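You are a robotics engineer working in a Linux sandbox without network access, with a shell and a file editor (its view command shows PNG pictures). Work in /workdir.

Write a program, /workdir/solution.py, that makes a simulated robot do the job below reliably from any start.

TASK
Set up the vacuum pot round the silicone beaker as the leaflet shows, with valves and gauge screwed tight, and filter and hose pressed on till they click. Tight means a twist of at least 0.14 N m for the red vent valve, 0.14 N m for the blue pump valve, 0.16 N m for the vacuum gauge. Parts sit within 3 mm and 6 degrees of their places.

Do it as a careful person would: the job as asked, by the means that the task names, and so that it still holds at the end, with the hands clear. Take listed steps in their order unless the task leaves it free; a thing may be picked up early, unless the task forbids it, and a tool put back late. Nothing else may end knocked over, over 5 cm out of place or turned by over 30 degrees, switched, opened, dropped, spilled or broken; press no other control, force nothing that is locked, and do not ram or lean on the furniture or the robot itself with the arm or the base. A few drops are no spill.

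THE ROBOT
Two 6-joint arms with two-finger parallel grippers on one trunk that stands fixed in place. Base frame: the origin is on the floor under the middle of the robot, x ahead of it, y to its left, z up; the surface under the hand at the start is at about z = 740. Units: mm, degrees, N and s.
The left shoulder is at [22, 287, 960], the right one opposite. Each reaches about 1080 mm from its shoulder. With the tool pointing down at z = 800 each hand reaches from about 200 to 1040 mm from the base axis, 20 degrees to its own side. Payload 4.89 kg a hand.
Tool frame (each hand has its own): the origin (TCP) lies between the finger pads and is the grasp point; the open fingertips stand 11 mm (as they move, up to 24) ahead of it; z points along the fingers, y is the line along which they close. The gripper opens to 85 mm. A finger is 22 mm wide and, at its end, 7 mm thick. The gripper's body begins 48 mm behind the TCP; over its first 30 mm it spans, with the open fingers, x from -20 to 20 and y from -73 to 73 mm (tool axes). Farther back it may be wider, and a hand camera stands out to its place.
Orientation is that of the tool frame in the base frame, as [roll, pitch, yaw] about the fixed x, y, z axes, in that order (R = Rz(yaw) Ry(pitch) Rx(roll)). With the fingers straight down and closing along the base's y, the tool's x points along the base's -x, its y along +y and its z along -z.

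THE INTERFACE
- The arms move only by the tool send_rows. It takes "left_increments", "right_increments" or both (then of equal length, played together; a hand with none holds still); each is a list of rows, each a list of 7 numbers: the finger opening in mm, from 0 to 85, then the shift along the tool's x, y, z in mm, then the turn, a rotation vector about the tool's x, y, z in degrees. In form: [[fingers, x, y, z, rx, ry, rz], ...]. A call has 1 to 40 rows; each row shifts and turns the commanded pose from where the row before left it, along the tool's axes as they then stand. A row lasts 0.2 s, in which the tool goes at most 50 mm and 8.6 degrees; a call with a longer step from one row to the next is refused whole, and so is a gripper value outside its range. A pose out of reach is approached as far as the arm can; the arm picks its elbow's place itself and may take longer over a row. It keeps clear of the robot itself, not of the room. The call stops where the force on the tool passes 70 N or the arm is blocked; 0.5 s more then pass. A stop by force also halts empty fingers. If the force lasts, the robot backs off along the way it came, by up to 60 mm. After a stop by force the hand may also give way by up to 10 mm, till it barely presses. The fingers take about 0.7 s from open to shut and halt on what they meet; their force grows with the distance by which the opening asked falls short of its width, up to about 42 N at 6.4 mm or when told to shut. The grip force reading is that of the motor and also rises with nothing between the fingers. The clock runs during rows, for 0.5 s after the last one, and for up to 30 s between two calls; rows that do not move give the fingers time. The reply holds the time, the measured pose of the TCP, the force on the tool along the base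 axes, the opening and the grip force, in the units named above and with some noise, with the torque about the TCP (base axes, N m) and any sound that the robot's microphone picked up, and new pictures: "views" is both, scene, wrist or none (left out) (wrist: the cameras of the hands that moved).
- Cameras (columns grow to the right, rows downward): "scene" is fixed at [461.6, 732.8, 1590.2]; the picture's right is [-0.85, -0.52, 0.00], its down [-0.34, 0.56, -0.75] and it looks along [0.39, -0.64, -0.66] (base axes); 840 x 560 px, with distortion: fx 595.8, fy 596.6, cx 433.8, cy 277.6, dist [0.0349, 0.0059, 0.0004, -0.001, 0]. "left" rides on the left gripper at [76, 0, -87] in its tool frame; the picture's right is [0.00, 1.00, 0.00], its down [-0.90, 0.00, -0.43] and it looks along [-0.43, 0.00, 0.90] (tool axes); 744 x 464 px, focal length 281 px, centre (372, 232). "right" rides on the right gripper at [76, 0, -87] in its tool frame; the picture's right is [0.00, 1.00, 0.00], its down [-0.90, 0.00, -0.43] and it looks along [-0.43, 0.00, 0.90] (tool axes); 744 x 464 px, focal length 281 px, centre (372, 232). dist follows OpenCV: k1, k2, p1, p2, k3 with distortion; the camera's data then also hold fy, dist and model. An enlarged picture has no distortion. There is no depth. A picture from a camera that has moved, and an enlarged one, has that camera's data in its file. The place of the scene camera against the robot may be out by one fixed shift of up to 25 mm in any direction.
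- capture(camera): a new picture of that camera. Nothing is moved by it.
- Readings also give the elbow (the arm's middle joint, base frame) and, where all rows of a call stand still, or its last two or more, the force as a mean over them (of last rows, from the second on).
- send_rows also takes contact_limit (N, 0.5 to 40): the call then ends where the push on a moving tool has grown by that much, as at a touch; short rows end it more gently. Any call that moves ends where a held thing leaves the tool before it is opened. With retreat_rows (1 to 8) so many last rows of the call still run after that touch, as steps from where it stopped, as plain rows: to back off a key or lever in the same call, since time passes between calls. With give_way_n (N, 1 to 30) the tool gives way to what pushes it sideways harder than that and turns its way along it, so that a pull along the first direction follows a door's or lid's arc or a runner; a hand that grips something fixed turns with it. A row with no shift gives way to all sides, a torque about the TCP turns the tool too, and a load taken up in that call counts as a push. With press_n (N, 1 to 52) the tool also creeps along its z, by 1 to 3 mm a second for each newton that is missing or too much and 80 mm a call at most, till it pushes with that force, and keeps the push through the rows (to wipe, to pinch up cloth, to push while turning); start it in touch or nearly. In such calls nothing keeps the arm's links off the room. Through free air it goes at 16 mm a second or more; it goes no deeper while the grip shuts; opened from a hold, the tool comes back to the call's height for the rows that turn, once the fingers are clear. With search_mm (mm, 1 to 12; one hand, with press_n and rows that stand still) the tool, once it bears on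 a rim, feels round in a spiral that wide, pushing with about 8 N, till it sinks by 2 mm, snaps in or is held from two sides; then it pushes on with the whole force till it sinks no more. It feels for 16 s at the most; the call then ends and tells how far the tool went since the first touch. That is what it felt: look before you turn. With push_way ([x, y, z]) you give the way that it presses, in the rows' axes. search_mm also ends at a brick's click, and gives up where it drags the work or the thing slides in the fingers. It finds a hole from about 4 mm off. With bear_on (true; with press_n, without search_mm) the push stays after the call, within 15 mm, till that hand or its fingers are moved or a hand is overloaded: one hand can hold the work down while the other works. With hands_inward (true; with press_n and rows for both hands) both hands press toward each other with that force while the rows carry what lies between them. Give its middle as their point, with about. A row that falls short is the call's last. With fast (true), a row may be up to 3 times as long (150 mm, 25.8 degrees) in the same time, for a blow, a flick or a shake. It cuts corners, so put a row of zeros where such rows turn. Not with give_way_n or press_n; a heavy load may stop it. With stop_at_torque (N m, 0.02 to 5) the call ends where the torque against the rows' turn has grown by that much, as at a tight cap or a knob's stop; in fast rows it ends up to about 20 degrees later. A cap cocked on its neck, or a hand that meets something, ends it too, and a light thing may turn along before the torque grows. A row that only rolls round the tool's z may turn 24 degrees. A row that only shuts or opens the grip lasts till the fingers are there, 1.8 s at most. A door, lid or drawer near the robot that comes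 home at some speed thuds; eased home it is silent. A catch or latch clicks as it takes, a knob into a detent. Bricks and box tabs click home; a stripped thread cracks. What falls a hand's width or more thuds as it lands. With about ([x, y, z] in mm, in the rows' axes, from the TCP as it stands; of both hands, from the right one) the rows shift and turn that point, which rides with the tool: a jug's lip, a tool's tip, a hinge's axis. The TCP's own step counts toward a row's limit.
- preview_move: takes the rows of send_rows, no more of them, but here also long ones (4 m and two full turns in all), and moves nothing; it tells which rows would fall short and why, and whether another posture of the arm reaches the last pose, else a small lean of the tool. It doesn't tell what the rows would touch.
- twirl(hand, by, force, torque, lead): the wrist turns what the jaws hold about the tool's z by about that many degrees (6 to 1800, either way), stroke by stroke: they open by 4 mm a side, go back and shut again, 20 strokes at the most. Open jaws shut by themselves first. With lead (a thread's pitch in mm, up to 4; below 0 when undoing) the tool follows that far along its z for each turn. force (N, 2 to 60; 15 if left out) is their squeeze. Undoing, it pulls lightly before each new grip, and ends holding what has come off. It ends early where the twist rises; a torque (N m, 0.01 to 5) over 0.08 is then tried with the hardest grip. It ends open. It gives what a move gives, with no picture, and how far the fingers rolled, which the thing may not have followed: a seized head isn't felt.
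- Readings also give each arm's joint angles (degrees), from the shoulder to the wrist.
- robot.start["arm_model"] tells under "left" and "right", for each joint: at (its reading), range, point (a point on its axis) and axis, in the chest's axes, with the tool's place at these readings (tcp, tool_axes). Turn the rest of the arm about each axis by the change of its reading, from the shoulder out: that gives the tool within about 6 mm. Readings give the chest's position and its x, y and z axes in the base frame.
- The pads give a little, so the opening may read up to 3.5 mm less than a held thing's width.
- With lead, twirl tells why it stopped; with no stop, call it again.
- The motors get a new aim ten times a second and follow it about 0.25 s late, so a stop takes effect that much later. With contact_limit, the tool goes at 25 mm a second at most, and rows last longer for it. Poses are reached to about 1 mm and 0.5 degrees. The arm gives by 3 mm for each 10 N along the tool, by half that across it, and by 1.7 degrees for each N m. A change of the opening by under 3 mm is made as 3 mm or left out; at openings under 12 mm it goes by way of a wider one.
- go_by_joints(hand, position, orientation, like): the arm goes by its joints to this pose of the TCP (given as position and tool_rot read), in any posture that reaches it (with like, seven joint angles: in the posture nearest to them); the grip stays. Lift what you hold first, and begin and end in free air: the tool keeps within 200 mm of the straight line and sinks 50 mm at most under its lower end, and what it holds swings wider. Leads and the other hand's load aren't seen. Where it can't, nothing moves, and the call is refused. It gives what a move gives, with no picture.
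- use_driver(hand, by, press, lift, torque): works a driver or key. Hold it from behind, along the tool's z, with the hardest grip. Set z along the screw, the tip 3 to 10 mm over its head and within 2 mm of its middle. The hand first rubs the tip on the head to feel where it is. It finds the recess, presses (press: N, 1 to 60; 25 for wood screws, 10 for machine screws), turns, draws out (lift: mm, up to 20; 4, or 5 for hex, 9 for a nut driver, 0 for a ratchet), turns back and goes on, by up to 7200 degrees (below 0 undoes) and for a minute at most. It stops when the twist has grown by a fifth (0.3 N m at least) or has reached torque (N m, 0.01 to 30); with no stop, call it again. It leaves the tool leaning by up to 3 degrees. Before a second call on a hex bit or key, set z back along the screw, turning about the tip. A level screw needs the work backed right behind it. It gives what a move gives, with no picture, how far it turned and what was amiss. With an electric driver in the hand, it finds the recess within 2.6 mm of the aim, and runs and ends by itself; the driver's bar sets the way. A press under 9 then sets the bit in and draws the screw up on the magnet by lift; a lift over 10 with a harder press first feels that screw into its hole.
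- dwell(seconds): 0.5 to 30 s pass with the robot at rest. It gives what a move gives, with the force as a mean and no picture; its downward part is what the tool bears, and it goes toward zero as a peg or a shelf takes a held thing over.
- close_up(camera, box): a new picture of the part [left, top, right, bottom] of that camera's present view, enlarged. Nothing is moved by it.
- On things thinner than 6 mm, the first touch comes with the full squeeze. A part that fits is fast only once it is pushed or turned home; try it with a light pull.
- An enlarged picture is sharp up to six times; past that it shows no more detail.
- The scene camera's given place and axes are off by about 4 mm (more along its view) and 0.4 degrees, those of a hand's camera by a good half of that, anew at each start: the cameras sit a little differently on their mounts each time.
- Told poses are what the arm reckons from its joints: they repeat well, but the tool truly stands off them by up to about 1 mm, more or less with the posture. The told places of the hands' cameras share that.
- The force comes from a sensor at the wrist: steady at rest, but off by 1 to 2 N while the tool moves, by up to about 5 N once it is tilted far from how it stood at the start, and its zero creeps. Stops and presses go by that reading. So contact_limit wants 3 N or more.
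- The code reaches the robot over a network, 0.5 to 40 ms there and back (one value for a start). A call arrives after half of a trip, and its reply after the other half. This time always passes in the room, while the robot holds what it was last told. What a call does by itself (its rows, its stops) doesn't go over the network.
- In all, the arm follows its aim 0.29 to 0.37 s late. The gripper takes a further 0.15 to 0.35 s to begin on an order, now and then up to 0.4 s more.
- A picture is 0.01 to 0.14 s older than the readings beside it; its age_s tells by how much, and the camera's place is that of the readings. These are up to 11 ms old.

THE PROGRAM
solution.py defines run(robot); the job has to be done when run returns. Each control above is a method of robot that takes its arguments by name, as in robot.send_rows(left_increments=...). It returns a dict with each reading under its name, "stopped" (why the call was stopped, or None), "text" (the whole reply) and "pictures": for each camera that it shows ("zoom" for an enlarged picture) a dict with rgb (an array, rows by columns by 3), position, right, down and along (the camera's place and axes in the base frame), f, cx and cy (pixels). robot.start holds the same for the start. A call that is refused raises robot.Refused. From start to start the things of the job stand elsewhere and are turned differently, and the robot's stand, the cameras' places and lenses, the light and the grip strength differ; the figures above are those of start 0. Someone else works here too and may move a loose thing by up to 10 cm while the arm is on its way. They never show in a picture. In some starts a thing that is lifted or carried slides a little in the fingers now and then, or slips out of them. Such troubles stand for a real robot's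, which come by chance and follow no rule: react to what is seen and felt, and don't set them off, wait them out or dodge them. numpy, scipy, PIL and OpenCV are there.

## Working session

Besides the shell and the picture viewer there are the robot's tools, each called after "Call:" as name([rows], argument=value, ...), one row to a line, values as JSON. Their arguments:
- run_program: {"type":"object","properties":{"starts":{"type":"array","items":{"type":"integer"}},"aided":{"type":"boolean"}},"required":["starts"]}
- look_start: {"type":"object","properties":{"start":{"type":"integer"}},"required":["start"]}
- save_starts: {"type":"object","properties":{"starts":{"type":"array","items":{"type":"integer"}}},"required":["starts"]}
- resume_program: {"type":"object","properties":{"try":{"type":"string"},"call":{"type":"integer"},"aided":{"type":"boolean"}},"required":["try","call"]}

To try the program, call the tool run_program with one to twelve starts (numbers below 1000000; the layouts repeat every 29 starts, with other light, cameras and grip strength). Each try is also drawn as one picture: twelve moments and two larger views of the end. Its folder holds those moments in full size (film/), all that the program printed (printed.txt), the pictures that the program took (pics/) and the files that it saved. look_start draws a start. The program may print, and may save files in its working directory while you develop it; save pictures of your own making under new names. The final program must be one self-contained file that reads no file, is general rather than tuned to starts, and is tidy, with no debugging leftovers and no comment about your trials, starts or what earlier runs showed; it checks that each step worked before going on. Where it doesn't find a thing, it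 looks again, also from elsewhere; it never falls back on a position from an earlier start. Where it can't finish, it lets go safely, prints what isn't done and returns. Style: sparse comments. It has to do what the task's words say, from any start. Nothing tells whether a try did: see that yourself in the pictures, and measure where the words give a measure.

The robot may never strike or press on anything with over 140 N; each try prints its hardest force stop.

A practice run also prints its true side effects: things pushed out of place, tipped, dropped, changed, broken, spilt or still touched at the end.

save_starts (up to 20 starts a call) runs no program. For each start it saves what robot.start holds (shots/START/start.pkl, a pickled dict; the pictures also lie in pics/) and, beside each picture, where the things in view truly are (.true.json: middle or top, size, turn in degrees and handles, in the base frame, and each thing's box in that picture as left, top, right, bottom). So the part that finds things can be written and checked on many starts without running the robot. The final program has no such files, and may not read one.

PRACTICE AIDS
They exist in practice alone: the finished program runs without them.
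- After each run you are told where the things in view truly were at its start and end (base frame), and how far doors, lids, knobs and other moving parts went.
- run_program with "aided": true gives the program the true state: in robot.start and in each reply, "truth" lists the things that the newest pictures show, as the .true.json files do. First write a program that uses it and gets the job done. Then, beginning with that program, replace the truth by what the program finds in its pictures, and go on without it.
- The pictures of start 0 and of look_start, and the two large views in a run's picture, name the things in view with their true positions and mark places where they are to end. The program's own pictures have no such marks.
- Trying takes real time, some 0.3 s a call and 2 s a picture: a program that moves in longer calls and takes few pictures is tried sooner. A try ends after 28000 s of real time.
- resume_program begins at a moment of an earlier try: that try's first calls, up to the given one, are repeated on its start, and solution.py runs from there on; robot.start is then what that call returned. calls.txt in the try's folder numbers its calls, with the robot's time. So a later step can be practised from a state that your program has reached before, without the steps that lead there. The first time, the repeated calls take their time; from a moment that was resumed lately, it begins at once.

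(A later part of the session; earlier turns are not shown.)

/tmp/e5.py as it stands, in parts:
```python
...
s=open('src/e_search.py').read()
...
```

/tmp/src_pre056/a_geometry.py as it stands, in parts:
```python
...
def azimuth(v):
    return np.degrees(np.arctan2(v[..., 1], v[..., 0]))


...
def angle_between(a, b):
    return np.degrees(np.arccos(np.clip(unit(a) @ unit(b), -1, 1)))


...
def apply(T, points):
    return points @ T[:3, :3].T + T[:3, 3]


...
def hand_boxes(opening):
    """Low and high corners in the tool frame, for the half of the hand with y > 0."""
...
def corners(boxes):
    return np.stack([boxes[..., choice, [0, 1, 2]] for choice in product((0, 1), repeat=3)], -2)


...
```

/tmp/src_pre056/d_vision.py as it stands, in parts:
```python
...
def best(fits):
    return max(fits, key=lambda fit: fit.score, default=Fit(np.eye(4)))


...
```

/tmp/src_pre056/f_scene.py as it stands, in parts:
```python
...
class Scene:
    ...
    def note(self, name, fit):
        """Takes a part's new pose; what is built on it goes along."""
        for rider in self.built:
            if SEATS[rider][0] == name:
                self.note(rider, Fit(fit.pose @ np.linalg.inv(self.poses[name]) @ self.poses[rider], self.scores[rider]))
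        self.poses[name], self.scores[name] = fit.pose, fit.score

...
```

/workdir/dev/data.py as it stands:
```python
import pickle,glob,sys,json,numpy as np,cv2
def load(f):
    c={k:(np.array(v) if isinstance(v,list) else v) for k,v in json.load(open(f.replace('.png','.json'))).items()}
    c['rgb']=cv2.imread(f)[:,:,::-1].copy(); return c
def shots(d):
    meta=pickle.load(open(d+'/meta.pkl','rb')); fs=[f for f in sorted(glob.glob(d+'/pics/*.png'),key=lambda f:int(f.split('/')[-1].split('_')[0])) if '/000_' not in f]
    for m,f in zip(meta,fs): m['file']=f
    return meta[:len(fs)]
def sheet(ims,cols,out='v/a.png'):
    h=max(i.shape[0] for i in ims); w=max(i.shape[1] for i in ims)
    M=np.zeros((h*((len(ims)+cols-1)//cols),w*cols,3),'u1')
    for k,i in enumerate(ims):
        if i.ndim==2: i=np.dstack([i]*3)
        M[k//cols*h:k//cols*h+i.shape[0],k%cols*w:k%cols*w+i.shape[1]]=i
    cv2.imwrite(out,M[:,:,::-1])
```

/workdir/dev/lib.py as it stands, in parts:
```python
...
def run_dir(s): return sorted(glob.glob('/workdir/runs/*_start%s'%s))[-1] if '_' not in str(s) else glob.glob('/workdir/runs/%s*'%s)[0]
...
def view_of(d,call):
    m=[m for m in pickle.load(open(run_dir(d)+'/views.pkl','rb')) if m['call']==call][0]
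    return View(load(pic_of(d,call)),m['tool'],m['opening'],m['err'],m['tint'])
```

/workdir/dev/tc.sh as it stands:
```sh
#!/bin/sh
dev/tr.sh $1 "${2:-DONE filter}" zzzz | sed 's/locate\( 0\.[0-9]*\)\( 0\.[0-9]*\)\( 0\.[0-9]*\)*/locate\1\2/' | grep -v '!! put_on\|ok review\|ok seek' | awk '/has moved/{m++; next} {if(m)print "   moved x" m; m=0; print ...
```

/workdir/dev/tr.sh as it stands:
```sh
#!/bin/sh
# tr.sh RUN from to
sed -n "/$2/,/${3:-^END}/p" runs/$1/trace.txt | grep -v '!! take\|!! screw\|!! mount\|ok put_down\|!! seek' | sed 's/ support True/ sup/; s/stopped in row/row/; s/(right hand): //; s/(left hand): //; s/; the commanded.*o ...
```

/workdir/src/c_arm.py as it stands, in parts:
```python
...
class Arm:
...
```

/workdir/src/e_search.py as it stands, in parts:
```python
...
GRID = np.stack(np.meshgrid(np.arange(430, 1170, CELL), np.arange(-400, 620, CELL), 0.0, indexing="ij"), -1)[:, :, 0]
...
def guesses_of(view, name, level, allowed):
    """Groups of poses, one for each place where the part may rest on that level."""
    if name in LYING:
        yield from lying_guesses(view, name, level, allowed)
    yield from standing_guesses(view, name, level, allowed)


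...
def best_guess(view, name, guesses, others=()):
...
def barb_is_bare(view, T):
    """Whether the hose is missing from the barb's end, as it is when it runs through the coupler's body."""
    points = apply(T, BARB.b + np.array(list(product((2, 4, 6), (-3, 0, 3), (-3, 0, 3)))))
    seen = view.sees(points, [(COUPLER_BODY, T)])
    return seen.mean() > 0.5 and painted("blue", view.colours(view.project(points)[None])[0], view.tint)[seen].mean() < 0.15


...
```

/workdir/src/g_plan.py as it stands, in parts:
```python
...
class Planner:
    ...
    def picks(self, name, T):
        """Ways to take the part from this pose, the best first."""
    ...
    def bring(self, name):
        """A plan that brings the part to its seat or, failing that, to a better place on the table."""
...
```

```bash
cd /workdir; cat dev/t_any.py dev/lib.py; ls runs/055_start1008 | head -50; bash dev/tc.sh 055_start1008 | cut -c1-200 | head -70
```

```text
from lib import *
ims=[]
for a in sys.argv[1:]:
    d,c=a.split(':'); v=view_of(d,int(c)); t0=time.time()
    fits=[]
    for g in guesses_of(v,'coupler',878,np.ones(GRID.shape[:2],bool)):
        fits.append(best_guess(v,'coupler',g))
    f=best(fits)
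    print(a,'%.1fs'%(time.time()-t0),' '.join('%.2f/%.0f'%(x.score,angle_between(x.pose[:3,2],Z)) for x in fits),'|',apply(f.pose,17.6*Z+5.5*X).round(1),'barb up %.2f'%f.pose[2,0])
    im=crop(v,middle_of('coupler',f.pose),38,370,pts=outline(v,SHAPES['coupler'],f.pose)[0]); cv2.putText(im,'%s %.2f'%(a[-9:],f.score),(5,20),0,.6,(255,255,0),2); ims.append(im)
while len(ims)%4: ims.append(0*ims[0])
cv2.imwrite('/workdir/v/a.png',np.vstack([np.hstack(ims[i:i+4]) for i in range(0,len(ims),4)])[...,::-1])
import sys,glob,time; sys.path.insert(0,'/workdir/dev')
from data import *
for f in sorted(glob.glob('/workdir/src/[a-h]_*.py')): exec(compile(open(f).read(),f,'exec'))
np.set_printoptions(precision=2, suppress=True, linewidth=200)
NAMES={'pot':'vacuum pot','beaker':'silicone beaker','gasket':'rubber gasket','lid':'acrylic lid','red valve':'red vent valve','blue valve':'blue pump valve','gauge':'vacuum gauge','filter':'air filter','coupler':'blue hose coupler'}
def tint_of(m):
    im=load(m['file'])['rgb'].astype('f4'); return np.median(chroma(im[20:240,260:500]).reshape(-1,2),0)
def mkview(m,tint,shift=np.eye(4)): return View(load(m['file']),m['T'],m['w'],shift,tint)
def draw(view,pts,k=1,im=None,col=(0,255,0),gain=1.):
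    if im is None: im=cv2.resize(np.clip(view.rgb*gain,0,255).astype('u1'),None,fx=k,fy=k,interpolation=cv2.INTER_CUBIC)
    for p in (view.project(pts)+.5)*k-.5: cv2.circle(im,(int(p[0]*16),int(p[1]*16)),14,col,-1,cv2.LINE_AA,4)
    return im
def run_views(d):
    ms=shots(d); err={}; tint={}
    for m in ms:
        if m['label']=='fingers' and m['arm'] not in err: err[m['arm']]=mount_error_of(mkview(m,np.zeros(2)))[0]
        if m['label'][0] in 'LR' and m['arm'] not in tint: tint[m['arm']]=tint_of(m)
    for m in ms: m['view']=mkview(m,tint[m['arm']],err[m['arm']])
    return ms
def crop(view,P,half,size=400,gain=1.,pts=None):
    c=view.project(P); k=size/(2*half*view.focal/view.depth(P))
    M=np.array([[k,0,size/2-k*c[0]],[0,k,size/2-k*c[1]]])
    im=cv2.warpAffine(np.clip(view.rgb*gain,0,255).astype('u1'),M,(size,size),flags=cv2.INTER_CUBIC)
    if pts is not None:
        for p in view.project(pts)*k+M[:,2]: cv2.circle(im,(int(p[0]*16),int(p[1]*16)),16,(0,255,0),-1,cv2.LINE_AA,4)
    return im
def survey_views(d):
    ms=shots(d); err={}; tint={}; V={}
    for m in ms:
        if m['label']=='fingers': err[m['arm']]=mount_error_of(mkview(m,np.zeros(2)))[0]
        if m['label'] in('L1','R1'): tint[m['arm']]=tint_of(m)
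    for m in ms:
        if m['label'][0] in 'LR':
            v=V[m['label']]=mkview(m,tint[m['arm']],err[m['arm']]); c=load(m['file']); k=744/232
            big=cv2.resize(c['rgb'],(int(744*k),int(464*k)),interpolation=cv2.INTER_CUBIC)
            for t in ms:
                if t['label']=='tile'+m['label']:
                    z=load(t['file']); x0,y0=[int(round(b*k)) for b in t['box'][:2]]; big[y0:y0+464,x0:x0+744]=z['rgb']
            v.big=big; v.pic=c; v.args=(m['T'],m['w'],err[m['arm']],tint[m['arm']])
    return V,ms[-1]['truth']
def fake_zoom(v,P,half):
    k=744/232; u=v.project(P)+.5; h=half*v.focal/v.depth(P); x0,y0=(max(0,int((q-h)*k)) for q in u); x1,y1=(int((q+h)*k) for q in u)
    c=dict(v.pic); c.update(rgb=v.big[y0:y1,x0:x1],f=c['f']*k,cx=c['cx']*k-x0,cy=c['cy']*k-y0); return View(c,*v.args)

def mount_error_of(view):
    fit = best(fit_edges([view], pad_edges, shifted(view.tool, start), view.eye + start, [5, 5, 5, 0.3, 0.3, 0.3]) for start in 2.5 * np.array(list(product((-1, 1), repeat=3))))
    return np.linalg.inv(fit.pose) @ view.tool, fit.score
class FakeCam:
    def __init__(s,v): s.v=v; s.n=0
    def look(s,points=None):
        if points is None: return s.v
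        s.n+=1; v=s.v; k=744/232; p=(v.project(points)+.5).clip(0,[744,464]); x0,y0=((p.min(0)-8).clip(0)*k).astype(int); x1,y1=((p.max(0)+8)*k).astype(int)
        c=dict(v.pic); c.update(rgb=v.big[y0:y1,x0:x1],f=c['f']*k,cx=c['cx']*k-x0,cy=c['cy']*k-y0); return View(c,*v.args)
def run_dir(s): return sorted(glob.glob('/workdir/runs/*_start%s'%s))[-1] if '_' not in str(s) else glob.glob('/workdir/runs/%s*'%s)[0]
def pic_of(d,call):
    cs=[m['call'] for m in pickle.load(open(run_dir(d)+'/views.pkl','rb'))]
    return sorted(glob.glob(run_dir(d)+'/pics/*_zoom.png'),key=lambda f:int(f.split('/')[-1].split('_')[0]))[cs.index(call)-len(cs)]
def view_of(d,call):
    m=[m for m in pickle.load(open(run_dir(d)+'/views.pkl','rb')) if m['call']==call][0]
    return View(load(pic_of(d,call)),m['tool'],m['opening'],m['err'],m['tint'])
calls.txt
fall125.pkl
film
film.png
pics
printed.txt
rows.txt
scene.pkl
scene108.pkl
scene140.pkl
scene163.pkl
scene192.pkl
scene212.pkl
scene231.pkl
scene309.pkl
scene380.pkl
scene498.pkl
scene51.pkl
scene530.pkl
scene581.pkl
scene609.pkl
scene629.pkl
scene658.pkl
scene678.pkl
scene707.pkl
scene74.pkl
scene761.pkl
scene780.pkl
scene800.pkl
scene848.pkl
scene85.pkl
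scene886.pkl
scene910.pkl
solution.py
start.pkl
trace.txt
views.pkl
[523 1112] DONE filter cpu 200
[528 1125] locate 0.55 0.56 by [-2. 0. -0.1] coupler [ 603.7 -183.9 885.7] yaw -67 tilt 86.8
[530 1125] TANGLED
[530 1125] HANDOVER at [ 620.4 -142.7 1024.9] barb 41 taker lean 77 tw 158 lo 1.5 seat barb 0
[530 1125] PLAN coupler right 12.0 w 18.7 25.7 pick lean 32 tw 131 hi place lean 46 tw -34 hi yaw 41
[540 1139] locate 0.51 0.49
[544 1151] took 0.49 shown 0.48 [-0. -0.1 -0. ] 0.0 w 17.9 coupler [ 605.6 -184.2 885.8] yaw -66 tilt 87.1 F [-0.2 0.4 -1. ]
[545 1159] > right ['row 33 the held thing left the tool] F [-1.1 -1.1 0.1] w 0.0
[545 1159] !! hand_over the right arm stopped: row 33 the held thing left the tool; the commanded pose is now the measured one
   moved x1
[579 1182] locate 0.48 0.48 by [-0.2 -0.3 -0. ] coupler [ 585.2 -152.7 877.6] yaw -173
[581 1182] TANGLED
[581 1182] PLAN coupler right 2.5 w 18.7 34 pick lean 0 tw 7 hi place lean 0 tw 135 hi yaw -45
   moved x2
[607 1203] locate 0.45 0.45 by [ 0.1 0.1 -0. ] coupler [ 568. -157.4 877.6] yaw -32
[609 1203] TANGLED
[609 1203] PLAN coupler right 2.2 w 18.7 34 pick lean 15 tw 148 hi place lean 15 tw -180 hi yaw 0
   moved x1
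[627 1227] locate 0.49 0.49 by [-2.3 2.3 -0.1] coupler [ 585.5 -152.2 877.5] yaw -127
[629 1227] TANGLED
[629 1227] PLAN coupler right 3.4 w 18.7 34 pick lean 15 tw 53 hi place lean 15 tw -180 hi yaw 0
   moved x2
[656 1250] locate 0.50 0.50 by [0. 0.3 0.1] coupler [ 585.7 -152.5 877
[658 1250] TANGLED
[658 1250] PLAN coupler right 2.4 w 18.7 34 pick lean 15 tw 25 hi place lean 15 tw -180 hi yaw 0
   moved x1
[676 1268] locate 0.44 0.43 by [2.5 2.1 0. ] coupler [ 568.1 -157.4 877.6] yaw -32
[678 1268] TANGLED
[678 1268] PLAN coupler right 2.2 w 18.7 34 pick lean 15 tw 148 hi place lean 15 tw -180 hi yaw 0
   moved x2
[705 1297] locate 0.48 0.48 by [-0.4 -1. -0. ] coupler [ 585.2 -152.8 877.6] yaw -156
[707 1297] TANGLED
[707 1297] PLAN coupler right 2.7 w 18.7 34 pick lean 15 tw 24 hi place lean 15 tw -180 hi yaw 0
[716 1305] locate 0.41 0.42 by [-19.5 -6.5 -0. ] coupler [ 565.7 -159.
   moved x1
[759 1351] locate 0.48 0.48 by [-3.6 -3.5 -0. ] coupler [ 587.2 -145. 877.6] yaw -145
[761 1351] TANGLED
[761 1351] PLAN coupler right 4.0 w 18.7 34 pick lean 15 tw 35 hi place lean 15 tw -120 hi yaw 60
[770 1359] locate 0.44 0.44 by [-19.3 -9.4 0. ] coupler [ 567.9 -154.4
[778 1369] locate 0.46 0.47 by [18.4 9.6 -0. ] coupler [ 586.3 -144.8 877.6] yaw -117
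[780 1369] TANGLED
[780 1369] PLAN coupler right 3.9 w 18.7 34 pick lean 15 tw -117 hi place lean 15 tw -45 hi yaw -45
[790 1375] locate 0.44 0.45 by [ 2.6 1.8 -0.3] coupler 
[798 1383] locate 0.50 0.49 by [-2.2 -1.6 0.3] coupler [ 586.7 -144.6 877.6] yaw -148
[800 1383] TANGLED
[800 1383] PLAN coupler right 4.0 w 18.7 34 pick lean 15 tw 32 hi place lean 15 tw -135 hi yaw 45
[809 1391] locate 0.44 0.43 by [-18.9 -9.4 -0. ] coupler [ 567.8 -154.
   moved x1
[846 1436] locate 0.50 0.50 by [-0.4 0.6 0. ] coupler [ 588.2 -140.2 877.6] yaw -168
[848 1436] TANGLED
[848 1436] PLAN coupler left 3.0 w 18.7 34 pick lean 15 tw 12 hi place lean 15 tw -150 hi yaw 30
   moved x3
[884 1472] locate 0.50 0.50 by [-0.3 0. 0. ] coupler [ 588.2 -140.8 877.6] yaw -169
[886 1472] TANGLED
[886 1472] PLAN coupler right 2.9 w 18.7 34 pick lean 0 tw 11 hi place lean 0 tw -135 hi yaw 45
[894 1479] locate 0.36 0.37 by [-6. -0.8 -1.1] coupler [ 582.2 -141.6 876.5] yaw -170
[895 1486] > right ['row 16 touch'] F [ 0. -0.7 1.6] w 33.8
[896 1487] !! reach something is in the fingers' way
[908 1495] locate 0.50 0.49 by [-1.4 -0.4 1.2] coupler [ 588.8 -141. 8
[910 1495] TANGLED
[910 1495] PLAN coupler right 4.9 w 18.7 34 pick lean 30 tw 11 hi place lean 30 tw -135 hi yaw 45
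[920 1503] locate 0.50 0.50 by [1.9 0.9 0.3] coupler [ 
[931 1530] END cpu 354
```

```bash
cd /workdir; cat > dev/t_plan3.py <<'EOF'
from lib import *
class Rob: pass
d,call,vc=sys.argv[1:4]
S=Scene(); S.__dict__.update(pickle.load(open(run_dir(d)+'/scene%s.pkl'%call,'rb')))
v=view_of(d,int(vc))
f=best(best_guess(v,'coupler',g) for g in guesses_of(v,'coupler',S.table,np.ones(GRID.shape[:2],bool)))
S.note('coupler',f); T=f.pose; S.tangled=barb_is_bare(v,T)
print('score %.2f'%f.score,T[:3,3],'tilt %.0f'%angle_between(T[:3,2],Z),'barb',T[:3,0],S.tangled)
r=Rob(); r.start=pickle.load(open(run_dir(d)+'/start.pkl','rb')); arms=[Arm(r,'left'),Arm(r,'right')]; P=Planner(S,arms); t0=time.time(); name='coupler'
def tl(t): return '%.0f@%.0f'%(angle_between(t[:3,2],-Z),azimuth(-t[:3,0]))
print(len(P.picks(name,T)),'picks')
p=P.bring(name); a=p.grasp.tool; b=p.goal@np.linalg.inv(T)@a
o='%s %.0fs %s cost %.1f %s at%.1f o%.0f %s %s'%(d,time.time()-t0,p.arm.name,p.cost,'' if p.final else 'SHUNT',p.grasp.hold.at,p.grasp.hold.opening,tl(a),tl(b))
if p.second:
    g=p.second.grasp; tip=corners(hand_boxes(18.7)[0]); o+=' HANDOVER at %s tilt %.0f floor %.1f lean %.0f cost %.1f'%(p.goal[:3,3],angle_between(p.goal[:3,2],Z),apply(g.tool,tip)[:,2].min(),angle_between(g.tool[:3,2],-Z),g.cost)
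print(o)
EOF
export OMP_NUM_THREADS=1; python - <<'EOF'
import pickle
print([m['call'] for m in pickle.load(open('/workdir/runs/055_start1008/views.pkl','rb')) if m['call']>545])
EOF
(python dev/t_plan3.py 055_start1008 581 581 & python dev/t_plan3.py 055_start1008 910 910; wait)
```

```text
[548, 549, 550, 551, 552, 553, 554, 555, 556, 557, 558, 559, 560, 561, 562, 565, 568, 569, 570, 571, 572, 575, 576, 577, 578, 579, 580, 581, 584, 585, 586, 587, 588, 589, 590, 591, 594, 595, 596, 597, 598, 599, 602, 603, 604, 605, 606, 607, 608, 609, 612, 613, 614, 615, 616, 617, 618, 619, 622, 623, 624, 625, 626, 627, 628, 629, 632, 633, 634, 635, 636, 637, 638, 641, 642, 643, 644, 645, 646, 647, 650, 651, 652, 653, 654, 655, 656, 657, 658, 661, 662, 663, 664, 665, 666, 667, 668, 671, 672, 673, 674, 675, 676, 677, 678, 681, 682, 683, 684, 685, 686, 687, 688, 691, 692, 693, 694, 695, 696, 697, 700, 701, 702, 703, 704, 705, 706, 707, 710, 711, 712, 713, 714, 715, 716, 725, 726, 727, 728, 729, 730, 731, 732, 733, 734, 735, 736, 737, 738, 739, 740, 743, 744, 745, 746, 747, 748, 749, 750, 751, 754, 755, 756, 757, 758, 759, 760, 761, 764, 765, 766, 767, 768, 769, 770, 773, 774, 775, 776, 777, 778, 779, 780, 783, 784, 785, 786, 787, 788, 789, 790, 793, 794, 795, 796, 797, 798, 799, 800, 803, 804, 805, 806, 807, 808, 809, 818, 819, 820, 821, 822, 823, 824, 825, 826, 827, 828, 829, 830, 831, 832, 835, 836, 837, 838, 839, 842, 843, 844, 845, 846, 847, 848, 853, 854, 855, 856, 857, 858, 859, 864, 865, 866, 867, 868, 869, 870, 873, 874, 875, 876, 877, 880, 881, 882, 883, 884, 885, 886, 889, 890, 891, 892, 893, 894, 899, 902, 903, 904, 905, 906, 907, 908, 909, 910, 913, 914, 915, 916, 917, 918, 919, 920]
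score 0.62 [ 595.   -133.92  895.69] tilt 105 barb [-0.75  0.66 -0.01] True
180 picks
055_start1008 4s right cost 17.8  at10.3 o32 45@49 60@-91
score 0.54 [ 592.88 -147.08  895.54] tilt 105 barb [-0.63  0.67  0.39] True
196 picks
055_start1008 4s right cost 8.1  at10.3 o32 30@37 63@-63 HANDOVER at [ 688.22 -236.73 1024.92] tilt 72 floor 20.0 lean 24 cost 2.5
```

Call:
run_program(starts=[1004,1008,1009,1012,1013,1014,1015,1016,1017,1018,1019,1020])

```text
start 1004: the program ran to its end; ended at 1067 s after 555 calls; force stops 0; side effects: none; picture: runs/056_start1004/film.png
truly, at the start (base frame, mm): vacuum pot middle [737.0, 23.0, 929.0], turned -97.0 degrees; silicone beaker middle [804.0, -270.0, 918.0], turned -75.0 degrees; rubber gasket middle [890.0, 270.0, 887.0], turned -90.0 degrees; acrylic lid middle [645.0, 313.0, 899.0], turned 36.0 degrees; red vent valve middle [605.0, 92.0, 891.0], turned -88.0 degrees; blue pump valve middle [574.0, -265.0, 891.0], turned 176.0 degrees; vacuum gauge middle [711.0, -165.0, 897.0], turned -87.0 degrees; air filter middle [653.0, -219.0, 887.0], turned 115.0 degrees; blue hose coupler middle [582.0, -86.0, 888.0], turned -20.0 degrees
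truly, at the end (base frame, mm): vacuum pot middle [737.0, 23.0, 929.0], turned -97.0 degrees; silicone beaker middle [737.0, 23.0, 926.0], turned -75.0 degrees; rubber gasket middle [738.0, 23.0, 982.0], turned -90.0 degrees; acrylic lid middle [738.0, 24.0, 1005.0], turned -97.0 degrees; red vent valve middle [745.0, 83.0, 1029.0], turned -175.0 degrees; blue pump valve middle [731.0, -36.0, 1029.0], turned -175.0 degrees; vacuum gauge middle [738.0, 24.0, 1038.0], turned -76.0 degrees; air filter middle [745.0, 83.0, 1059.0], turned 164.0 degrees; blue hose coupler middle [736.0, -38.0, 1059.0], turned -118.0 degrees
gauge: no clear way for the right arm
gauge: no clear way for the right arm

start 1008: the program ran to its end; ended at 1936 s after 938 calls; force stops 0; side effects: none; picture: runs/056_start1008/film.png
truly, at the start (base frame, mm): vacuum pot middle [715.0, 24.0, 929.0], turned -90.0 degrees; silicone beaker middle [790.0, -291.0, 918.0], turned -19.0 degrees; rubber gasket middle [890.0, 270.0, 887.0], turned -90.0 degrees; acrylic lid middle [667.0, 413.0, 899.0], turned -9.0 degrees; red vent valve middle [576.0, -51.0, 891.0], turned 177.0 degrees; blue pump valve middle [669.0, -172.0, 891.0], turned -35.0 degrees; vacuum gauge middle [743.0, -172.0, 897.0], turned -108.0 degrees; air filter middle [839.0, -54.0, 887.0], turned -128.0 degrees; blue hose coupler middle [598.0, -186.0, 887.0], turned 19.0 degrees; gauge block middle [785.0, -157.0, 885.0], turned -85.0 degrees; blue vacuum hose middle [830.0, -72.0, 889.0]; long mould wall middle [756.0, -430.0, 777.0], turned 0.0 degrees
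truly, at the end (base frame, mm): vacuum pot middle [726.0, 22.0, 929.0], turned -108.0 degrees; silicone beaker middle [727.0, 22.0, 926.0], turned -32.0 degrees; rubber gasket middle [726.0, 22.0, 982.0], turned -105.0 degrees; acrylic lid middle [726.0, 21.0, 1005.0], turned -109.0 degrees; red vent valve middle [745.0, 77.0, 1029.0], turned 155.0 degrees; blue pump valve middle [706.0, -36.0, 1029.0], turned -135.0 degrees; vacuum gauge middle [726.0, 21.0, 1038.0], turned -105.0 degrees; air filter middle [745.0, 77.0, 1059.0], turned 156.0 degrees; blue hose coupler middle [734.0, -32.0, 1021.0], turned -7.0 degrees; gauge block middle [785.0, -157.0, 885.0], turned -85.0 degrees; blue vacuum hose middle [888.0, 54.0, 940.0]; long mould wall middle [756.0, -430.0, 777.0], turned 0.0 degrees
gasket: the gasket has left the fingers
lid: the left arm stopped: stopped in row 29 (left hand): the held thing left the tool; the commanded pose is now the measured one
red valve: the pot is gone from its place
red valve: no clear way for the left arm
red valve: the red valve now lies where it is easier to take
coupler: something is in the fingers' way
coupler: the coupler has moved
coupler: the right arm stopped: stopped in row 17 (right hand): the held thing left the tool; the commanded pose is now the measured one
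coupler: the coupler has come off
coupler: no way to take the coupler
coupler: no way to take the coupler
coupler: no way to take the coupler
coupler: no way to take the coupler
coupler: no way to take the coupler
coupler: no way to take the coupler
coupler: no way to take the coupler
coupler: no way to take the coupler
coupler: no way to take the coupler
Stopped, as no way to take the coupler. Not done: coupler.

start 1009: the program ran to its end; ended at 919 s after 442 calls; force stops 0; side effects: none; picture: runs/056_start1009/film.png
truly, at the start (base frame, mm): vacuum pot middle [759.0, 57.0, 929.0], turned -89.0 degrees; silicone beaker middle [613.0, 114.0, 918.0], turned 36.0 degrees; rubber gasket middle [890.0, 320.0, 887.0], turned -90.0 degrees; acrylic lid middle [661.0, 366.0, 899.0], turned -116.0 degrees; red vent valve middle [598.0, 14.0, 891.0], turned -32.0 degrees; blue pump valve middle [626.0, -66.0, 891.0], turned 119.0 degrees; vacuum gauge middle [978.0, -142.0, 897.0], turned 64.0 degrees; air filter middle [588.0, -200.0, 887.0], turned -90.0 degrees; blue hose coupler middle [674.0, -186.0, 889.0], turned 137.0 degrees; gauge block middle [809.0, -121.0, 885.0], turned -94.0 degrees
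truly, at the end (base frame, mm): vacuum pot middle [759.0, 57.0, 929.0], turned -89.0 degrees; silicone beaker middle [760.0, 57.0, 926.0], turned 36.0 degrees; rubber gasket middle [760.0, 55.0, 982.0], turned -90.0 degrees; acrylic lid middle [761.0, 54.0, 1005.0], turned -88.0 degrees; red vent valve middle [759.0, 114.0, 1029.0], turned 67.0 degrees; blue pump valve middle [764.0, -6.0, 1029.0], turned -169.0 degrees; vacuum gauge middle [761.0, 54.0, 1038.0], turned 76.0 degrees; air filter middle [759.0, 114.0, 1059.0], turned 168.0 degrees; blue hose coupler middle [765.0, -11.0, 1059.0], turned -173.0 degrees; gauge block middle [809.0, -121.0, 885.0], turned -94.0 degrees

start 1012: the program ran to its end; ended at 1972 s after 1854 calls; force stops 0; side effects: vp filter on the floor; picture: runs/056_start1012/film.png
truly, at the start (base frame, mm): vacuum pot middle [780.0, 27.0, 929.0], turned -91.0 degrees; silicone beaker middle [636.0, -40.0, 918.0], turned 163.0 degrees; rubber gasket middle [936.0, 299.0, 887.0], turned -92.0 degrees; acrylic lid middle [702.0, 309.0, 899.0], turned -86.0 degrees; red vent valve middle [609.0, -280.0, 891.0], turned 40.0 degrees; blue pump valve middle [743.0, -144.0, 891.0], turned 38.0 degrees; vacuum gauge middle [769.0, -229.0, 897.0], turned -166.0 degrees; air filter middle [625.0, -142.0, 887.0], turned 105.0 degrees; blue hose coupler middle [961.0, -48.0, 887.0], turned -46.0 degrees
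truly, at the end (base frame, mm): vacuum pot middle [780.0, 27.0, 929.0], turned -91.0 degrees; silicone beaker middle [780.0, 28.0, 926.0], turned 88.0 degrees; rubber gasket middle [781.0, 27.0, 982.0], turned -90.0 degrees; acrylic lid middle [781.0, 28.0, 1005.0], turned -91.0 degrees; red vent valve middle [782.0, 88.0, 1029.0], turned -88.0 degrees; blue pump valve middle [781.0, -32.0, 1029.0], turned -73.0 degrees; vacuum gauge middle [781.0, 28.0, 1038.0], turned -157.0 degrees; air filter middle [1229.0, 1.0, 10.0], turned 158.0 degrees; blue hose coupler middle [961.0, -48.0, 887.0], turned -46.0 degrees
beaker: the left arm stopped: stopped in row 9 (left hand): the held thing left the tool; the commanded pose is now the measured one
beaker: the beaker now lies where it is easier to take
filter: the filter is gone from its place
filter: the filter is gone from its place
filter: the filter is gone from its place
filter: the filter is gone from its place
filter: the filter is gone from its place
filter: the filter is gone from its place
filter: the filter is gone from its place
filter: the filter is gone from its place
filter: the filter is gone from its place
filter: the filter is gone from its place
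filter: the filter is gone from its place
filter: the filter is gone from its place
filter: the filter is gone from its place
Stopped, as the filter is gone from its place. Not done: filter, coupler.

start 1013: the program ran to its end; ended at 981 s after 456 calls; force stops 0; side effects: none; picture: runs/056_start1013/film.png
truly, at the start (base frame, mm): vacuum pot middle [725.0, 130.0, 929.0], turned -90.0 degrees; silicone beaker middle [566.0, 258.0, 918.0], turned -65.0 degrees; rubber gasket middle [877.0, 374.0, 887.0], turned -87.0 degrees; acrylic lid middle [624.0, 434.0, 899.0], turned 120.0 degrees; red vent valve middle [594.0, 69.0, 891.0], turned -127.0 degrees; blue pump valve middle [645.0, -173.0, 891.0], turned 169.0 degrees; vacuum gauge middle [738.0, -28.0, 897.0], turned -1.0 degrees; air filter middle [621.0, -77.0, 887.0], turned 38.0 degrees; blue hose coupler middle [736.0, -102.0, 887.0], turned 70.0 degrees
truly, at the end (base frame, mm): vacuum pot middle [725.0, 130.0, 929.0], turned -90.0 degrees; silicone beaker middle [725.0, 130.0, 926.0], turned -65.0 degrees; rubber gasket middle [726.0, 130.0, 982.0], turned -87.0 degrees; acrylic lid middle [727.0, 130.0, 1005.0], turned -92.0 degrees; red vent valve middle [729.0, 190.0, 1029.0], turned 69.0 degrees; blue pump valve middle [724.0, 70.0, 1029.0], turned -172.0 degrees; vacuum gauge middle [727.0, 130.0, 1038.0], turned 10.0 degrees; air filter middle [729.0, 190.0, 1059.0], turned 147.0 degrees; blue hose coupler middle [730.0, 69.0, 1059.0], turned -102.0 degrees
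red valve: the red valve now lies where it is easier to take

start 1014: the program ran to its end; ended at 952 s after 467 calls; force stops 0; side effects: none; picture: runs/056_start1014/film.png
truly, at the start (base frame, mm): vacuum pot middle [726.0, 23.0, 929.0], turned -92.0 degrees; silicone beaker middle [657.0, -166.0, 918.0], turned -91.0 degrees; rubber gasket middle [872.0, 329.0, 887.0], turned -91.0 degrees; acrylic lid middle [658.0, 314.0, 899.0], turned 178.0 degrees; red vent valve middle [583.0, -136.0, 891.0], turned -142.0 degrees; blue pump valve middle [590.0, 4.0, 891.0], turned 138.0 degrees; vacuum gauge middle [681.0, -255.0, 897.0], turned -154.0 degrees; air filter middle [788.0, -266.0, 887.0], turned -13.0 degrees; blue hose coupler middle [858.0, -259.0, 887.0], turned -164.0 degrees; gauge block middle [805.0, -170.0, 885.0], turned -90.0 degrees
truly, at the end (base frame, mm): vacuum pot middle [726.0, 23.0, 929.0], turned -92.0 degrees; silicone beaker middle [727.0, 23.0, 926.0], turned -91.0 degrees; rubber gasket middle [726.0, 23.0, 982.0], turned -89.0 degrees; acrylic lid middle [726.0, 23.0, 1005.0], turned -91.0 degrees; red vent valve middle [727.0, 83.0, 1029.0], turned 84.0 degrees; blue pump valve middle [726.0, -37.0, 1029.0], turned 155.0 degrees; vacuum gauge middle [726.0, 23.0, 1038.0], turned -144.0 degrees; air filter middle [727.0, 83.0, 1059.0], turned -171.0 degrees; blue hose coupler middle [731.0, -37.0, 1059.0], turned -96.0 degrees; gauge block middle [805.0, -170.0, 885.0], turned -90.0 degrees
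blue valve: the blue valve now lies where it is easier to take

start 1015: the program ran to its end; ended at 961 s after 474 calls; force stops 0; side effects: none; picture: runs/056_start1015/film.png
truly, at the start (base frame, mm): vacuum pot middle [787.0, 30.0, 929.0], turned -93.0 degrees; silicone beaker middle [634.0, 115.0, 918.0], turned 71.0 degrees; rubber gasket middle [940.0, 270.0, 887.0], turned -90.0 degrees; acrylic lid middle [713.0, 384.0, 899.0], turned -22.0 degrees; red vent valve middle [940.0, -144.0, 891.0], turned 129.0 degrees; blue pump valve middle [616.0, -77.0, 891.0], turned -62.0 degrees; vacuum gauge middle [893.0, -247.0, 897.0], turned 138.0 degrees; air filter middle [719.0, -234.0, 887.0], turned 106.0 degrees; blue hose coupler middle [766.0, -228.0, 886.0], turned 166.0 degrees
truly, at the end (base frame, mm): vacuum pot middle [787.0, 30.0, 929.0], turned -93.0 degrees; silicone beaker middle [788.0, 29.0, 926.0], turned 71.0 degrees; rubber gasket middle [787.0, 31.0, 982.0], turned -91.0 degrees; acrylic lid middle [786.0, 31.0, 1005.0], turned -96.0 degrees; red vent valve middle [792.0, 91.0, 1029.0], turned 140.0 degrees; blue pump valve middle [780.0, -28.0, 1029.0], turned -162.0 degrees; vacuum gauge middle [786.0, 31.0, 1038.0], turned 143.0 degrees; air filter middle [792.0, 91.0, 1059.0], turned -178.0 degrees; blue hose coupler middle [785.0, -26.0, 1059.0], turned -64.0 degrees
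red valve: the red valve now lies where it is easier to take

start 1016: the program ran to its end; ended at 854 s after 443 calls; force stops 0; side effects: none; picture: runs/056_start1016/film.png
truly, at the start (base frame, mm): vacuum pot middle [652.0, 29.0, 929.0], turned -94.0 degrees; silicone beaker middle [695.0, -183.0, 918.0], turned 8.0 degrees; rubber gasket middle [880.0, 325.0, 887.0], turned -91.0 degrees; acrylic lid middle [667.0, 313.0, 899.0], turned -97.0 degrees; red vent valve middle [735.0, -248.0, 891.0], turned 177.0 degrees; blue pump valve middle [598.0, -200.0, 891.0], turned 153.0 degrees; vacuum gauge middle [929.0, -165.0, 897.0], turned -57.0 degrees; air filter middle [872.0, -280.0, 887.0], turned -145.0 degrees; blue hose coupler middle [858.0, -42.0, 896.0], turned -10.0 degrees
truly, at the end (base frame, mm): vacuum pot middle [652.0, 29.0, 929.0], turned -94.0 degrees; silicone beaker middle [653.0, 29.0, 926.0], turned 7.0 degrees; rubber gasket middle [653.0, 29.0, 982.0], turned -92.0 degrees; acrylic lid middle [652.0, 30.0, 1005.0], turned -93.0 degrees; red vent valve middle [655.0, 90.0, 1029.0], turned -161.0 degrees; blue pump valve middle [649.0, -30.0, 1029.0], turned -176.0 degrees; vacuum gauge middle [652.0, 30.0, 1038.0], turned -63.0 degrees; air filter middle [655.0, 90.0, 1059.0], turned 166.0 degrees; blue hose coupler middle [653.0, -26.0, 1059.0], turned -48.0 degrees

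start 1017: the program ran to its end; ended at 937 s after 476 calls; force stops 0; side effects: none; picture: runs/056_start1017/film.png
truly, at the start (base frame, mm): vacuum pot middle [792.0, 34.0, 929.0], turned -90.0 degrees; silicone beaker middle [638.0, -177.0, 918.0], turned -96.0 degrees; rubber gasket middle [940.0, 270.0, 887.0], turned -90.0 degrees; acrylic lid middle [707.0, 338.0, 899.0], turned -145.0 degrees; red vent valve middle [712.0, -257.0, 891.0], turned -87.0 degrees; blue pump valve middle [978.0, -198.0, 891.0], turned 176.0 degrees; vacuum gauge middle [654.0, 24.0, 897.0], turned -105.0 degrees; air filter middle [633.0, -60.0, 887.0], turned -108.0 degrees; blue hose coupler middle [814.0, -261.0, 887.0], turned -135.0 degrees
truly, at the end (base frame, mm): vacuum pot middle [792.0, 34.0, 929.0], turned -90.0 degrees; silicone beaker middle [793.0, 35.0, 926.0], turned -96.0 degrees; rubber gasket middle [791.0, 34.0, 982.0], turned -90.0 degrees; acrylic lid middle [791.0, 35.0, 1005.0], turned -91.0 degrees; red vent valve middle [793.0, 95.0, 1029.0], turned -99.0 degrees; blue pump valve middle [790.0, -25.0, 1029.0], turned -167.0 degrees; vacuum gauge middle [791.0, 35.0, 1038.0], turned -101.0 degrees; air filter middle [793.0, 95.0, 1059.0], turned 164.0 degrees; blue hose coupler middle [795.0, -26.0, 1059.0], turned -96.0 degrees
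blue valve: the blue valve now lies where it is easier to take
coupler: the coupler has moved

start 1018: the program ran to its end; ended at 1125 s after 547 calls; force stops 0; side effects: none; picture: runs/056_start1018/film.png
truly, at the start (base frame, mm): vacuum pot middle [735.0, 8.0, 929.0], turned -166.0 degrees; silicone beaker middle [652.0, -176.0, 918.0], turned -173.0 degrees; rubber gasket middle [935.0, 290.0, 887.0], turned -87.0 degrees; acrylic lid middle [705.0, 304.0, 899.0], turned 1.0 degrees; red vent valve middle [648.0, -256.0, 891.0], turned 167.0 degrees; blue pump valve middle [1023.0, -75.0, 891.0], turned 129.0 degrees; vacuum gauge middle [751.0, -224.0, 897.0], turned 124.0 degrees; air filter middle [891.0, -252.0, 887.0], turned 157.0 degrees; blue hose coupler middle [921.0, -196.0, 887.0], turned 114.0 degrees
truly, at the end (base frame, mm): vacuum pot middle [735.0, 8.0, 929.0], turned -166.0 degrees; silicone beaker middle [735.0, 9.0, 926.0], turned -135.0 degrees; rubber gasket middle [734.0, 7.0, 982.0], turned -90.0 degrees; acrylic lid middle [735.0, 7.0, 1005.0], turned 13.0 degrees; red vent valve middle [677.0, -7.0, 1029.0], turned -179.0 degrees; blue pump valve middle [794.0, 20.0, 1029.0], turned -151.0 degrees; vacuum gauge middle [735.0, 7.0, 1038.0], turned 134.0 degrees; air filter middle [677.0, -7.0, 1059.0], turned -105.0 degrees; blue hose coupler middle [799.0, 21.0, 1059.0], turned -89.0 degrees
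beaker: the right arm stopped: stopped in row 22 (right hand): the held thing left the tool; the commanded pose is now the measured one
beaker: the beaker now lies where it is easier to take
blue valve: the blue valve now lies where it is easier to take

start 1019: the program ran to its end; ended at 976 s after 461 calls; force stops 0; side effects: none; picture: runs/056_start1019/film.png
truly, at the start (base frame, mm): vacuum pot middle [743.0, 59.0, 929.0], turned -94.0 degrees; silicone beaker middle [584.0, -144.0, 918.0], turned -142.0 degrees; rubber gasket middle [890.0, 320.0, 887.0], turned -90.0 degrees; acrylic lid middle [668.0, 437.0, 899.0], turned 98.0 degrees; red vent valve middle [756.0, -207.0, 891.0], turned 160.0 degrees; blue pump valve middle [604.0, -2.0, 891.0], turned -78.0 degrees; vacuum gauge middle [922.0, -97.0, 897.0], turned 26.0 degrees; air filter middle [673.0, -194.0, 887.0], turned -94.0 degrees; blue hose coupler middle [672.0, -125.0, 887.0], turned 166.0 degrees; gauge block middle [805.0, -120.0, 885.0], turned -90.0 degrees
truly, at the end (base frame, mm): vacuum pot middle [743.0, 59.0, 929.0], turned -94.0 degrees; silicone beaker middle [744.0, 58.0, 926.0], turned -142.0 degrees; rubber gasket middle [743.0, 59.0, 982.0], turned -91.0 degrees; acrylic lid middle [742.0, 58.0, 1005.0], turned -97.0 degrees; red vent valve middle [749.0, 118.0, 1029.0], turned -96.0 degrees; blue pump valve middle [735.0, -1.0, 1029.0], turned 41.0 degrees; vacuum gauge middle [742.0, 58.0, 1038.0], turned 48.0 degrees; air filter middle [749.0, 118.0, 1059.0], turned 165.0 degrees; blue hose coupler middle [740.0, -2.0, 1059.0], turned -101.0 degrees; gauge block middle [805.0, -120.0, 885.0], turned -90.0 degrees
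blue valve: the blue valve now lies where it is easier to take

start 1020: the program ran to its end; ended at 1256 s after 715 calls; force stops 0; side effects: none; picture: runs/056_start1020/film.png
truly, at the start (base frame, mm): vacuum pot middle [655.0, 30.0, 929.0], turned -89.0 degrees; silicone beaker middle [809.0, -69.0, 918.0], turned 138.0 degrees; rubber gasket middle [859.0, 377.0, 887.0], turned 102.0 degrees; acrylic lid middle [624.0, 370.0, 899.0], turned 178.0 degrees; red vent valve middle [740.0, 212.0, 891.0], turned 131.0 degrees; blue pump valve middle [609.0, -211.0, 891.0], turned -152.0 degrees; vacuum gauge middle [941.0, -84.0, 897.0], turned 35.0 degrees; air filter middle [939.0, -186.0, 887.0], turned 69.0 degrees; blue hose coupler middle [827.0, 46.0, 887.0], turned 8.0 degrees
truly, at the end (base frame, mm): vacuum pot middle [655.0, 30.0, 929.0], turned -89.0 degrees; silicone beaker middle [654.0, 31.0, 926.0], turned 138.0 degrees; rubber gasket middle [655.0, 30.0, 982.0], turned 101.0 degrees; acrylic lid middle [655.0, 30.0, 1005.0], turned 90.0 degrees; red vent valve middle [655.0, -30.0, 1029.0], turned 114.0 degrees; blue pump valve middle [655.0, 90.0, 1029.0], turned -170.0 degrees; vacuum gauge middle [655.0, 30.0, 1038.0], turned 59.0 degrees; air filter middle [655.0, -30.0, 1059.0], turned -44.0 degrees; blue hose coupler middle [628.0, 138.0, 985.0], turned 121.0 degrees
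coupler: the left arm stopped: stopped in row 17 (right hand): the held thing left the tool; the commanded pose is now the measured one
coupler: the left arm stopped: stopped in row 15 (left hand): the held thing left the tool; the commanded pose is now the measured one
coupler: the coupler has moved
coupler: no way to take the coupler
coupler: the coupler has moved
coupler: no way to take the coupler
coupler: the coupler has moved
coupler: the coupler has moved
coupler: the coupler has moved
coupler: the coupler has moved
coupler: no way to take the coupler
coupler: the coupler has moved
coupler: the coupler is gone from its place
coupler: the coupler has moved
coupler: the coupler has moved
coupler: no way to take the coupler
coupler: no way to take the coupler
Stopped, as no way to take the coupler. Not done: coupler.
```

```bash
cd /workdir; sed -n '/DONE gauge/,$p' runs/056_start1012/trace.txt | cut -c1-200 | head -40; echo; head -14 runs/056_start1012/trace.txt | cut -c1-200
```

```text
[444 916] DONE gauge cpu 161
[447 920]   support True 0.67 by [-0.1  0.4  1.3] seat [780.6  27.2 886.9] pot [780.6  27.2 878.9] yaw 89 tilt 0.0
[447 920]   support True 0.70 0.69 by [ 0.9 -0.8 -1.6] seat [ 782.3   87.5 1040.8] red valve [ 782.3   87.5 1001.1] yaw -1 tilt 0.0
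[452 930]   support True 0.52 by [-0.7 -1.2  0.3] seat [779.9  26.  887.2] pot [779.9  26.  879.2] yaw 89 tilt 0.0
[452 930]   support True 0.73 0.00 by [ 0.5  1.3 -0.1] seat [ 782.3   87.6 1041.1] red valve [ 782.3   87.6 1001.4] yaw -1 tilt 0.0
[452 930] LID error [1.3 0.9 0.1]
[452 930] PLAN filter  left 1.2 w 18.7 32 pick lean 45 tw 105 hi place lean 45 tw 165 lo yaw -15
[458 941]   !! locate the filter is gone from its place
[458 941]   !! take the filter is gone from its place
[458 941]   !! put_on the filter is gone from its place
[559 995]   ok seek None
[559 995] PLAN filter  right 1.5 w 18.7 32 pick lean 45 tw -74 hi place lean 45 tw 165 lo yaw -15
[565 1004]   !! locate the filter is gone from its place
[565 1004]   !! take the filter is gone from its place
[565 1004]   !! put_on the filter is gone from its place
[674 1076]   ok seek None
[674 1076] PLAN filter  right 1.5 w 18.7 32 pick lean 45 tw -74 hi place lean 45 tw 165 lo yaw -15
[678 1081]   !! locate the filter is gone from its place
[678 1081]   !! take the filter is gone from its place
[678 1081]   !! put_on the filter is gone from its place
[787 1156]   ok seek None
[787 1156] PLAN filter  right 1.5 w 18.7 32 pick lean 45 tw -74 hi place lean 45 tw 165 lo yaw -15
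[791 1162]   !! locate the filter is gone from its place
[791 1162]   !! take the filter is gone from its place
[791 1162]   !! put_on the filter is gone from its place
[901 1231]   ok seek None
[901 1231] PLAN filter SHUNT [723.6 235.2 886.8] right 6.0 w 18.7 32 pick lean 45 tw 172 lo place lean 45 tw -143 lo yaw 41
[907 1246]   !! locate the filter is gone from its place
[907 1246]   !! take the filter is gone from its place
[907 1246]   !! put_on the filter is gone from its place
[1017 1320]   ok seek None
[1017 1320] PLAN filter  right 1.5 w 18.7 32 pick lean 45 tw -74 hi place lean 45 tw 165 lo yaw -15
[1023 1328]   !! locate the filter is gone from its place
[1023 1328]   !! take the filter is gone from its place
[1023 1328]   !! put_on the filter is gone from its place
[1136 1402]   ok seek None
[1136 1402] PLAN filter  right 1.5 w 18.7 32 pick lean 45 tw -74 hi place lean 45 tw 165 lo yaw -15
[1140 1407]   !! locate the filter is gone from its place
[1140 1407]   !! take the filter is gone from its place
[1140 1407]   !! put_on the filter is gone from its place

[59 53] table 877.3 [(True, array([-0.8,  0.1,  3.9])), (True, array([ 2.2, -1.1,  1.1]))]
[59 53]   0.63 gasket [936.5 298.4 877.4] yaw 0 tilt 0.0
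[59 53]   0.67 lid [703.  308.1 876.9] yaw -86 tilt 0.0
[59 53]   0.66 pot [780.4  26.7 877.1] yaw 89 tilt 0.0
[59 53]   0.60 gauge [ 768.7 -229.7  877.4] yaw 0 tilt 0.0
[59 53]   0.72 coupler [965.1 -53.1 886.5] yaw -136 tilt 89.7
[59 53]   0.69 beaker [635.9 -40.7 877.5] yaw 0 tilt 0.0
[59 53]   0.71 blue valve [ 742.4 -144.4  890.7] yaw -143 tilt 89.8
[59 53]   0.86 filter [ 624.5 -143.1  886.8] yaw 105 tilt 90.2
[59 53]   0.80 red valve [ 609.2 -280.4  890.7] yaw -140 tilt 89.9
[59 53] PLAN beaker  left 0.7 w 55 72 pick lean 0 tw -0 hi place lean 0 tw -0 hi yaw 0
[64 68]   locate 0.64 0.64 by [0.1 0.4 1.7] beaker [636.  -40.3 879.2] yaw 0 tilt 0.0
[68 76]   took 0.61 shown 0.61 [-0.4 -0.3  0.6] 0.4 w 54.9 beaker [635.1 -40.5 879. ] yaw 0 tilt 0.0 F [ 0.6  0.  -1. ]
[69 78]     > left ['stopped in row 9 (left hand): the held thing left the tool; the commanded pose is now the measured one'] F [ 0.3 -0.1  0.1] w 50.1
```

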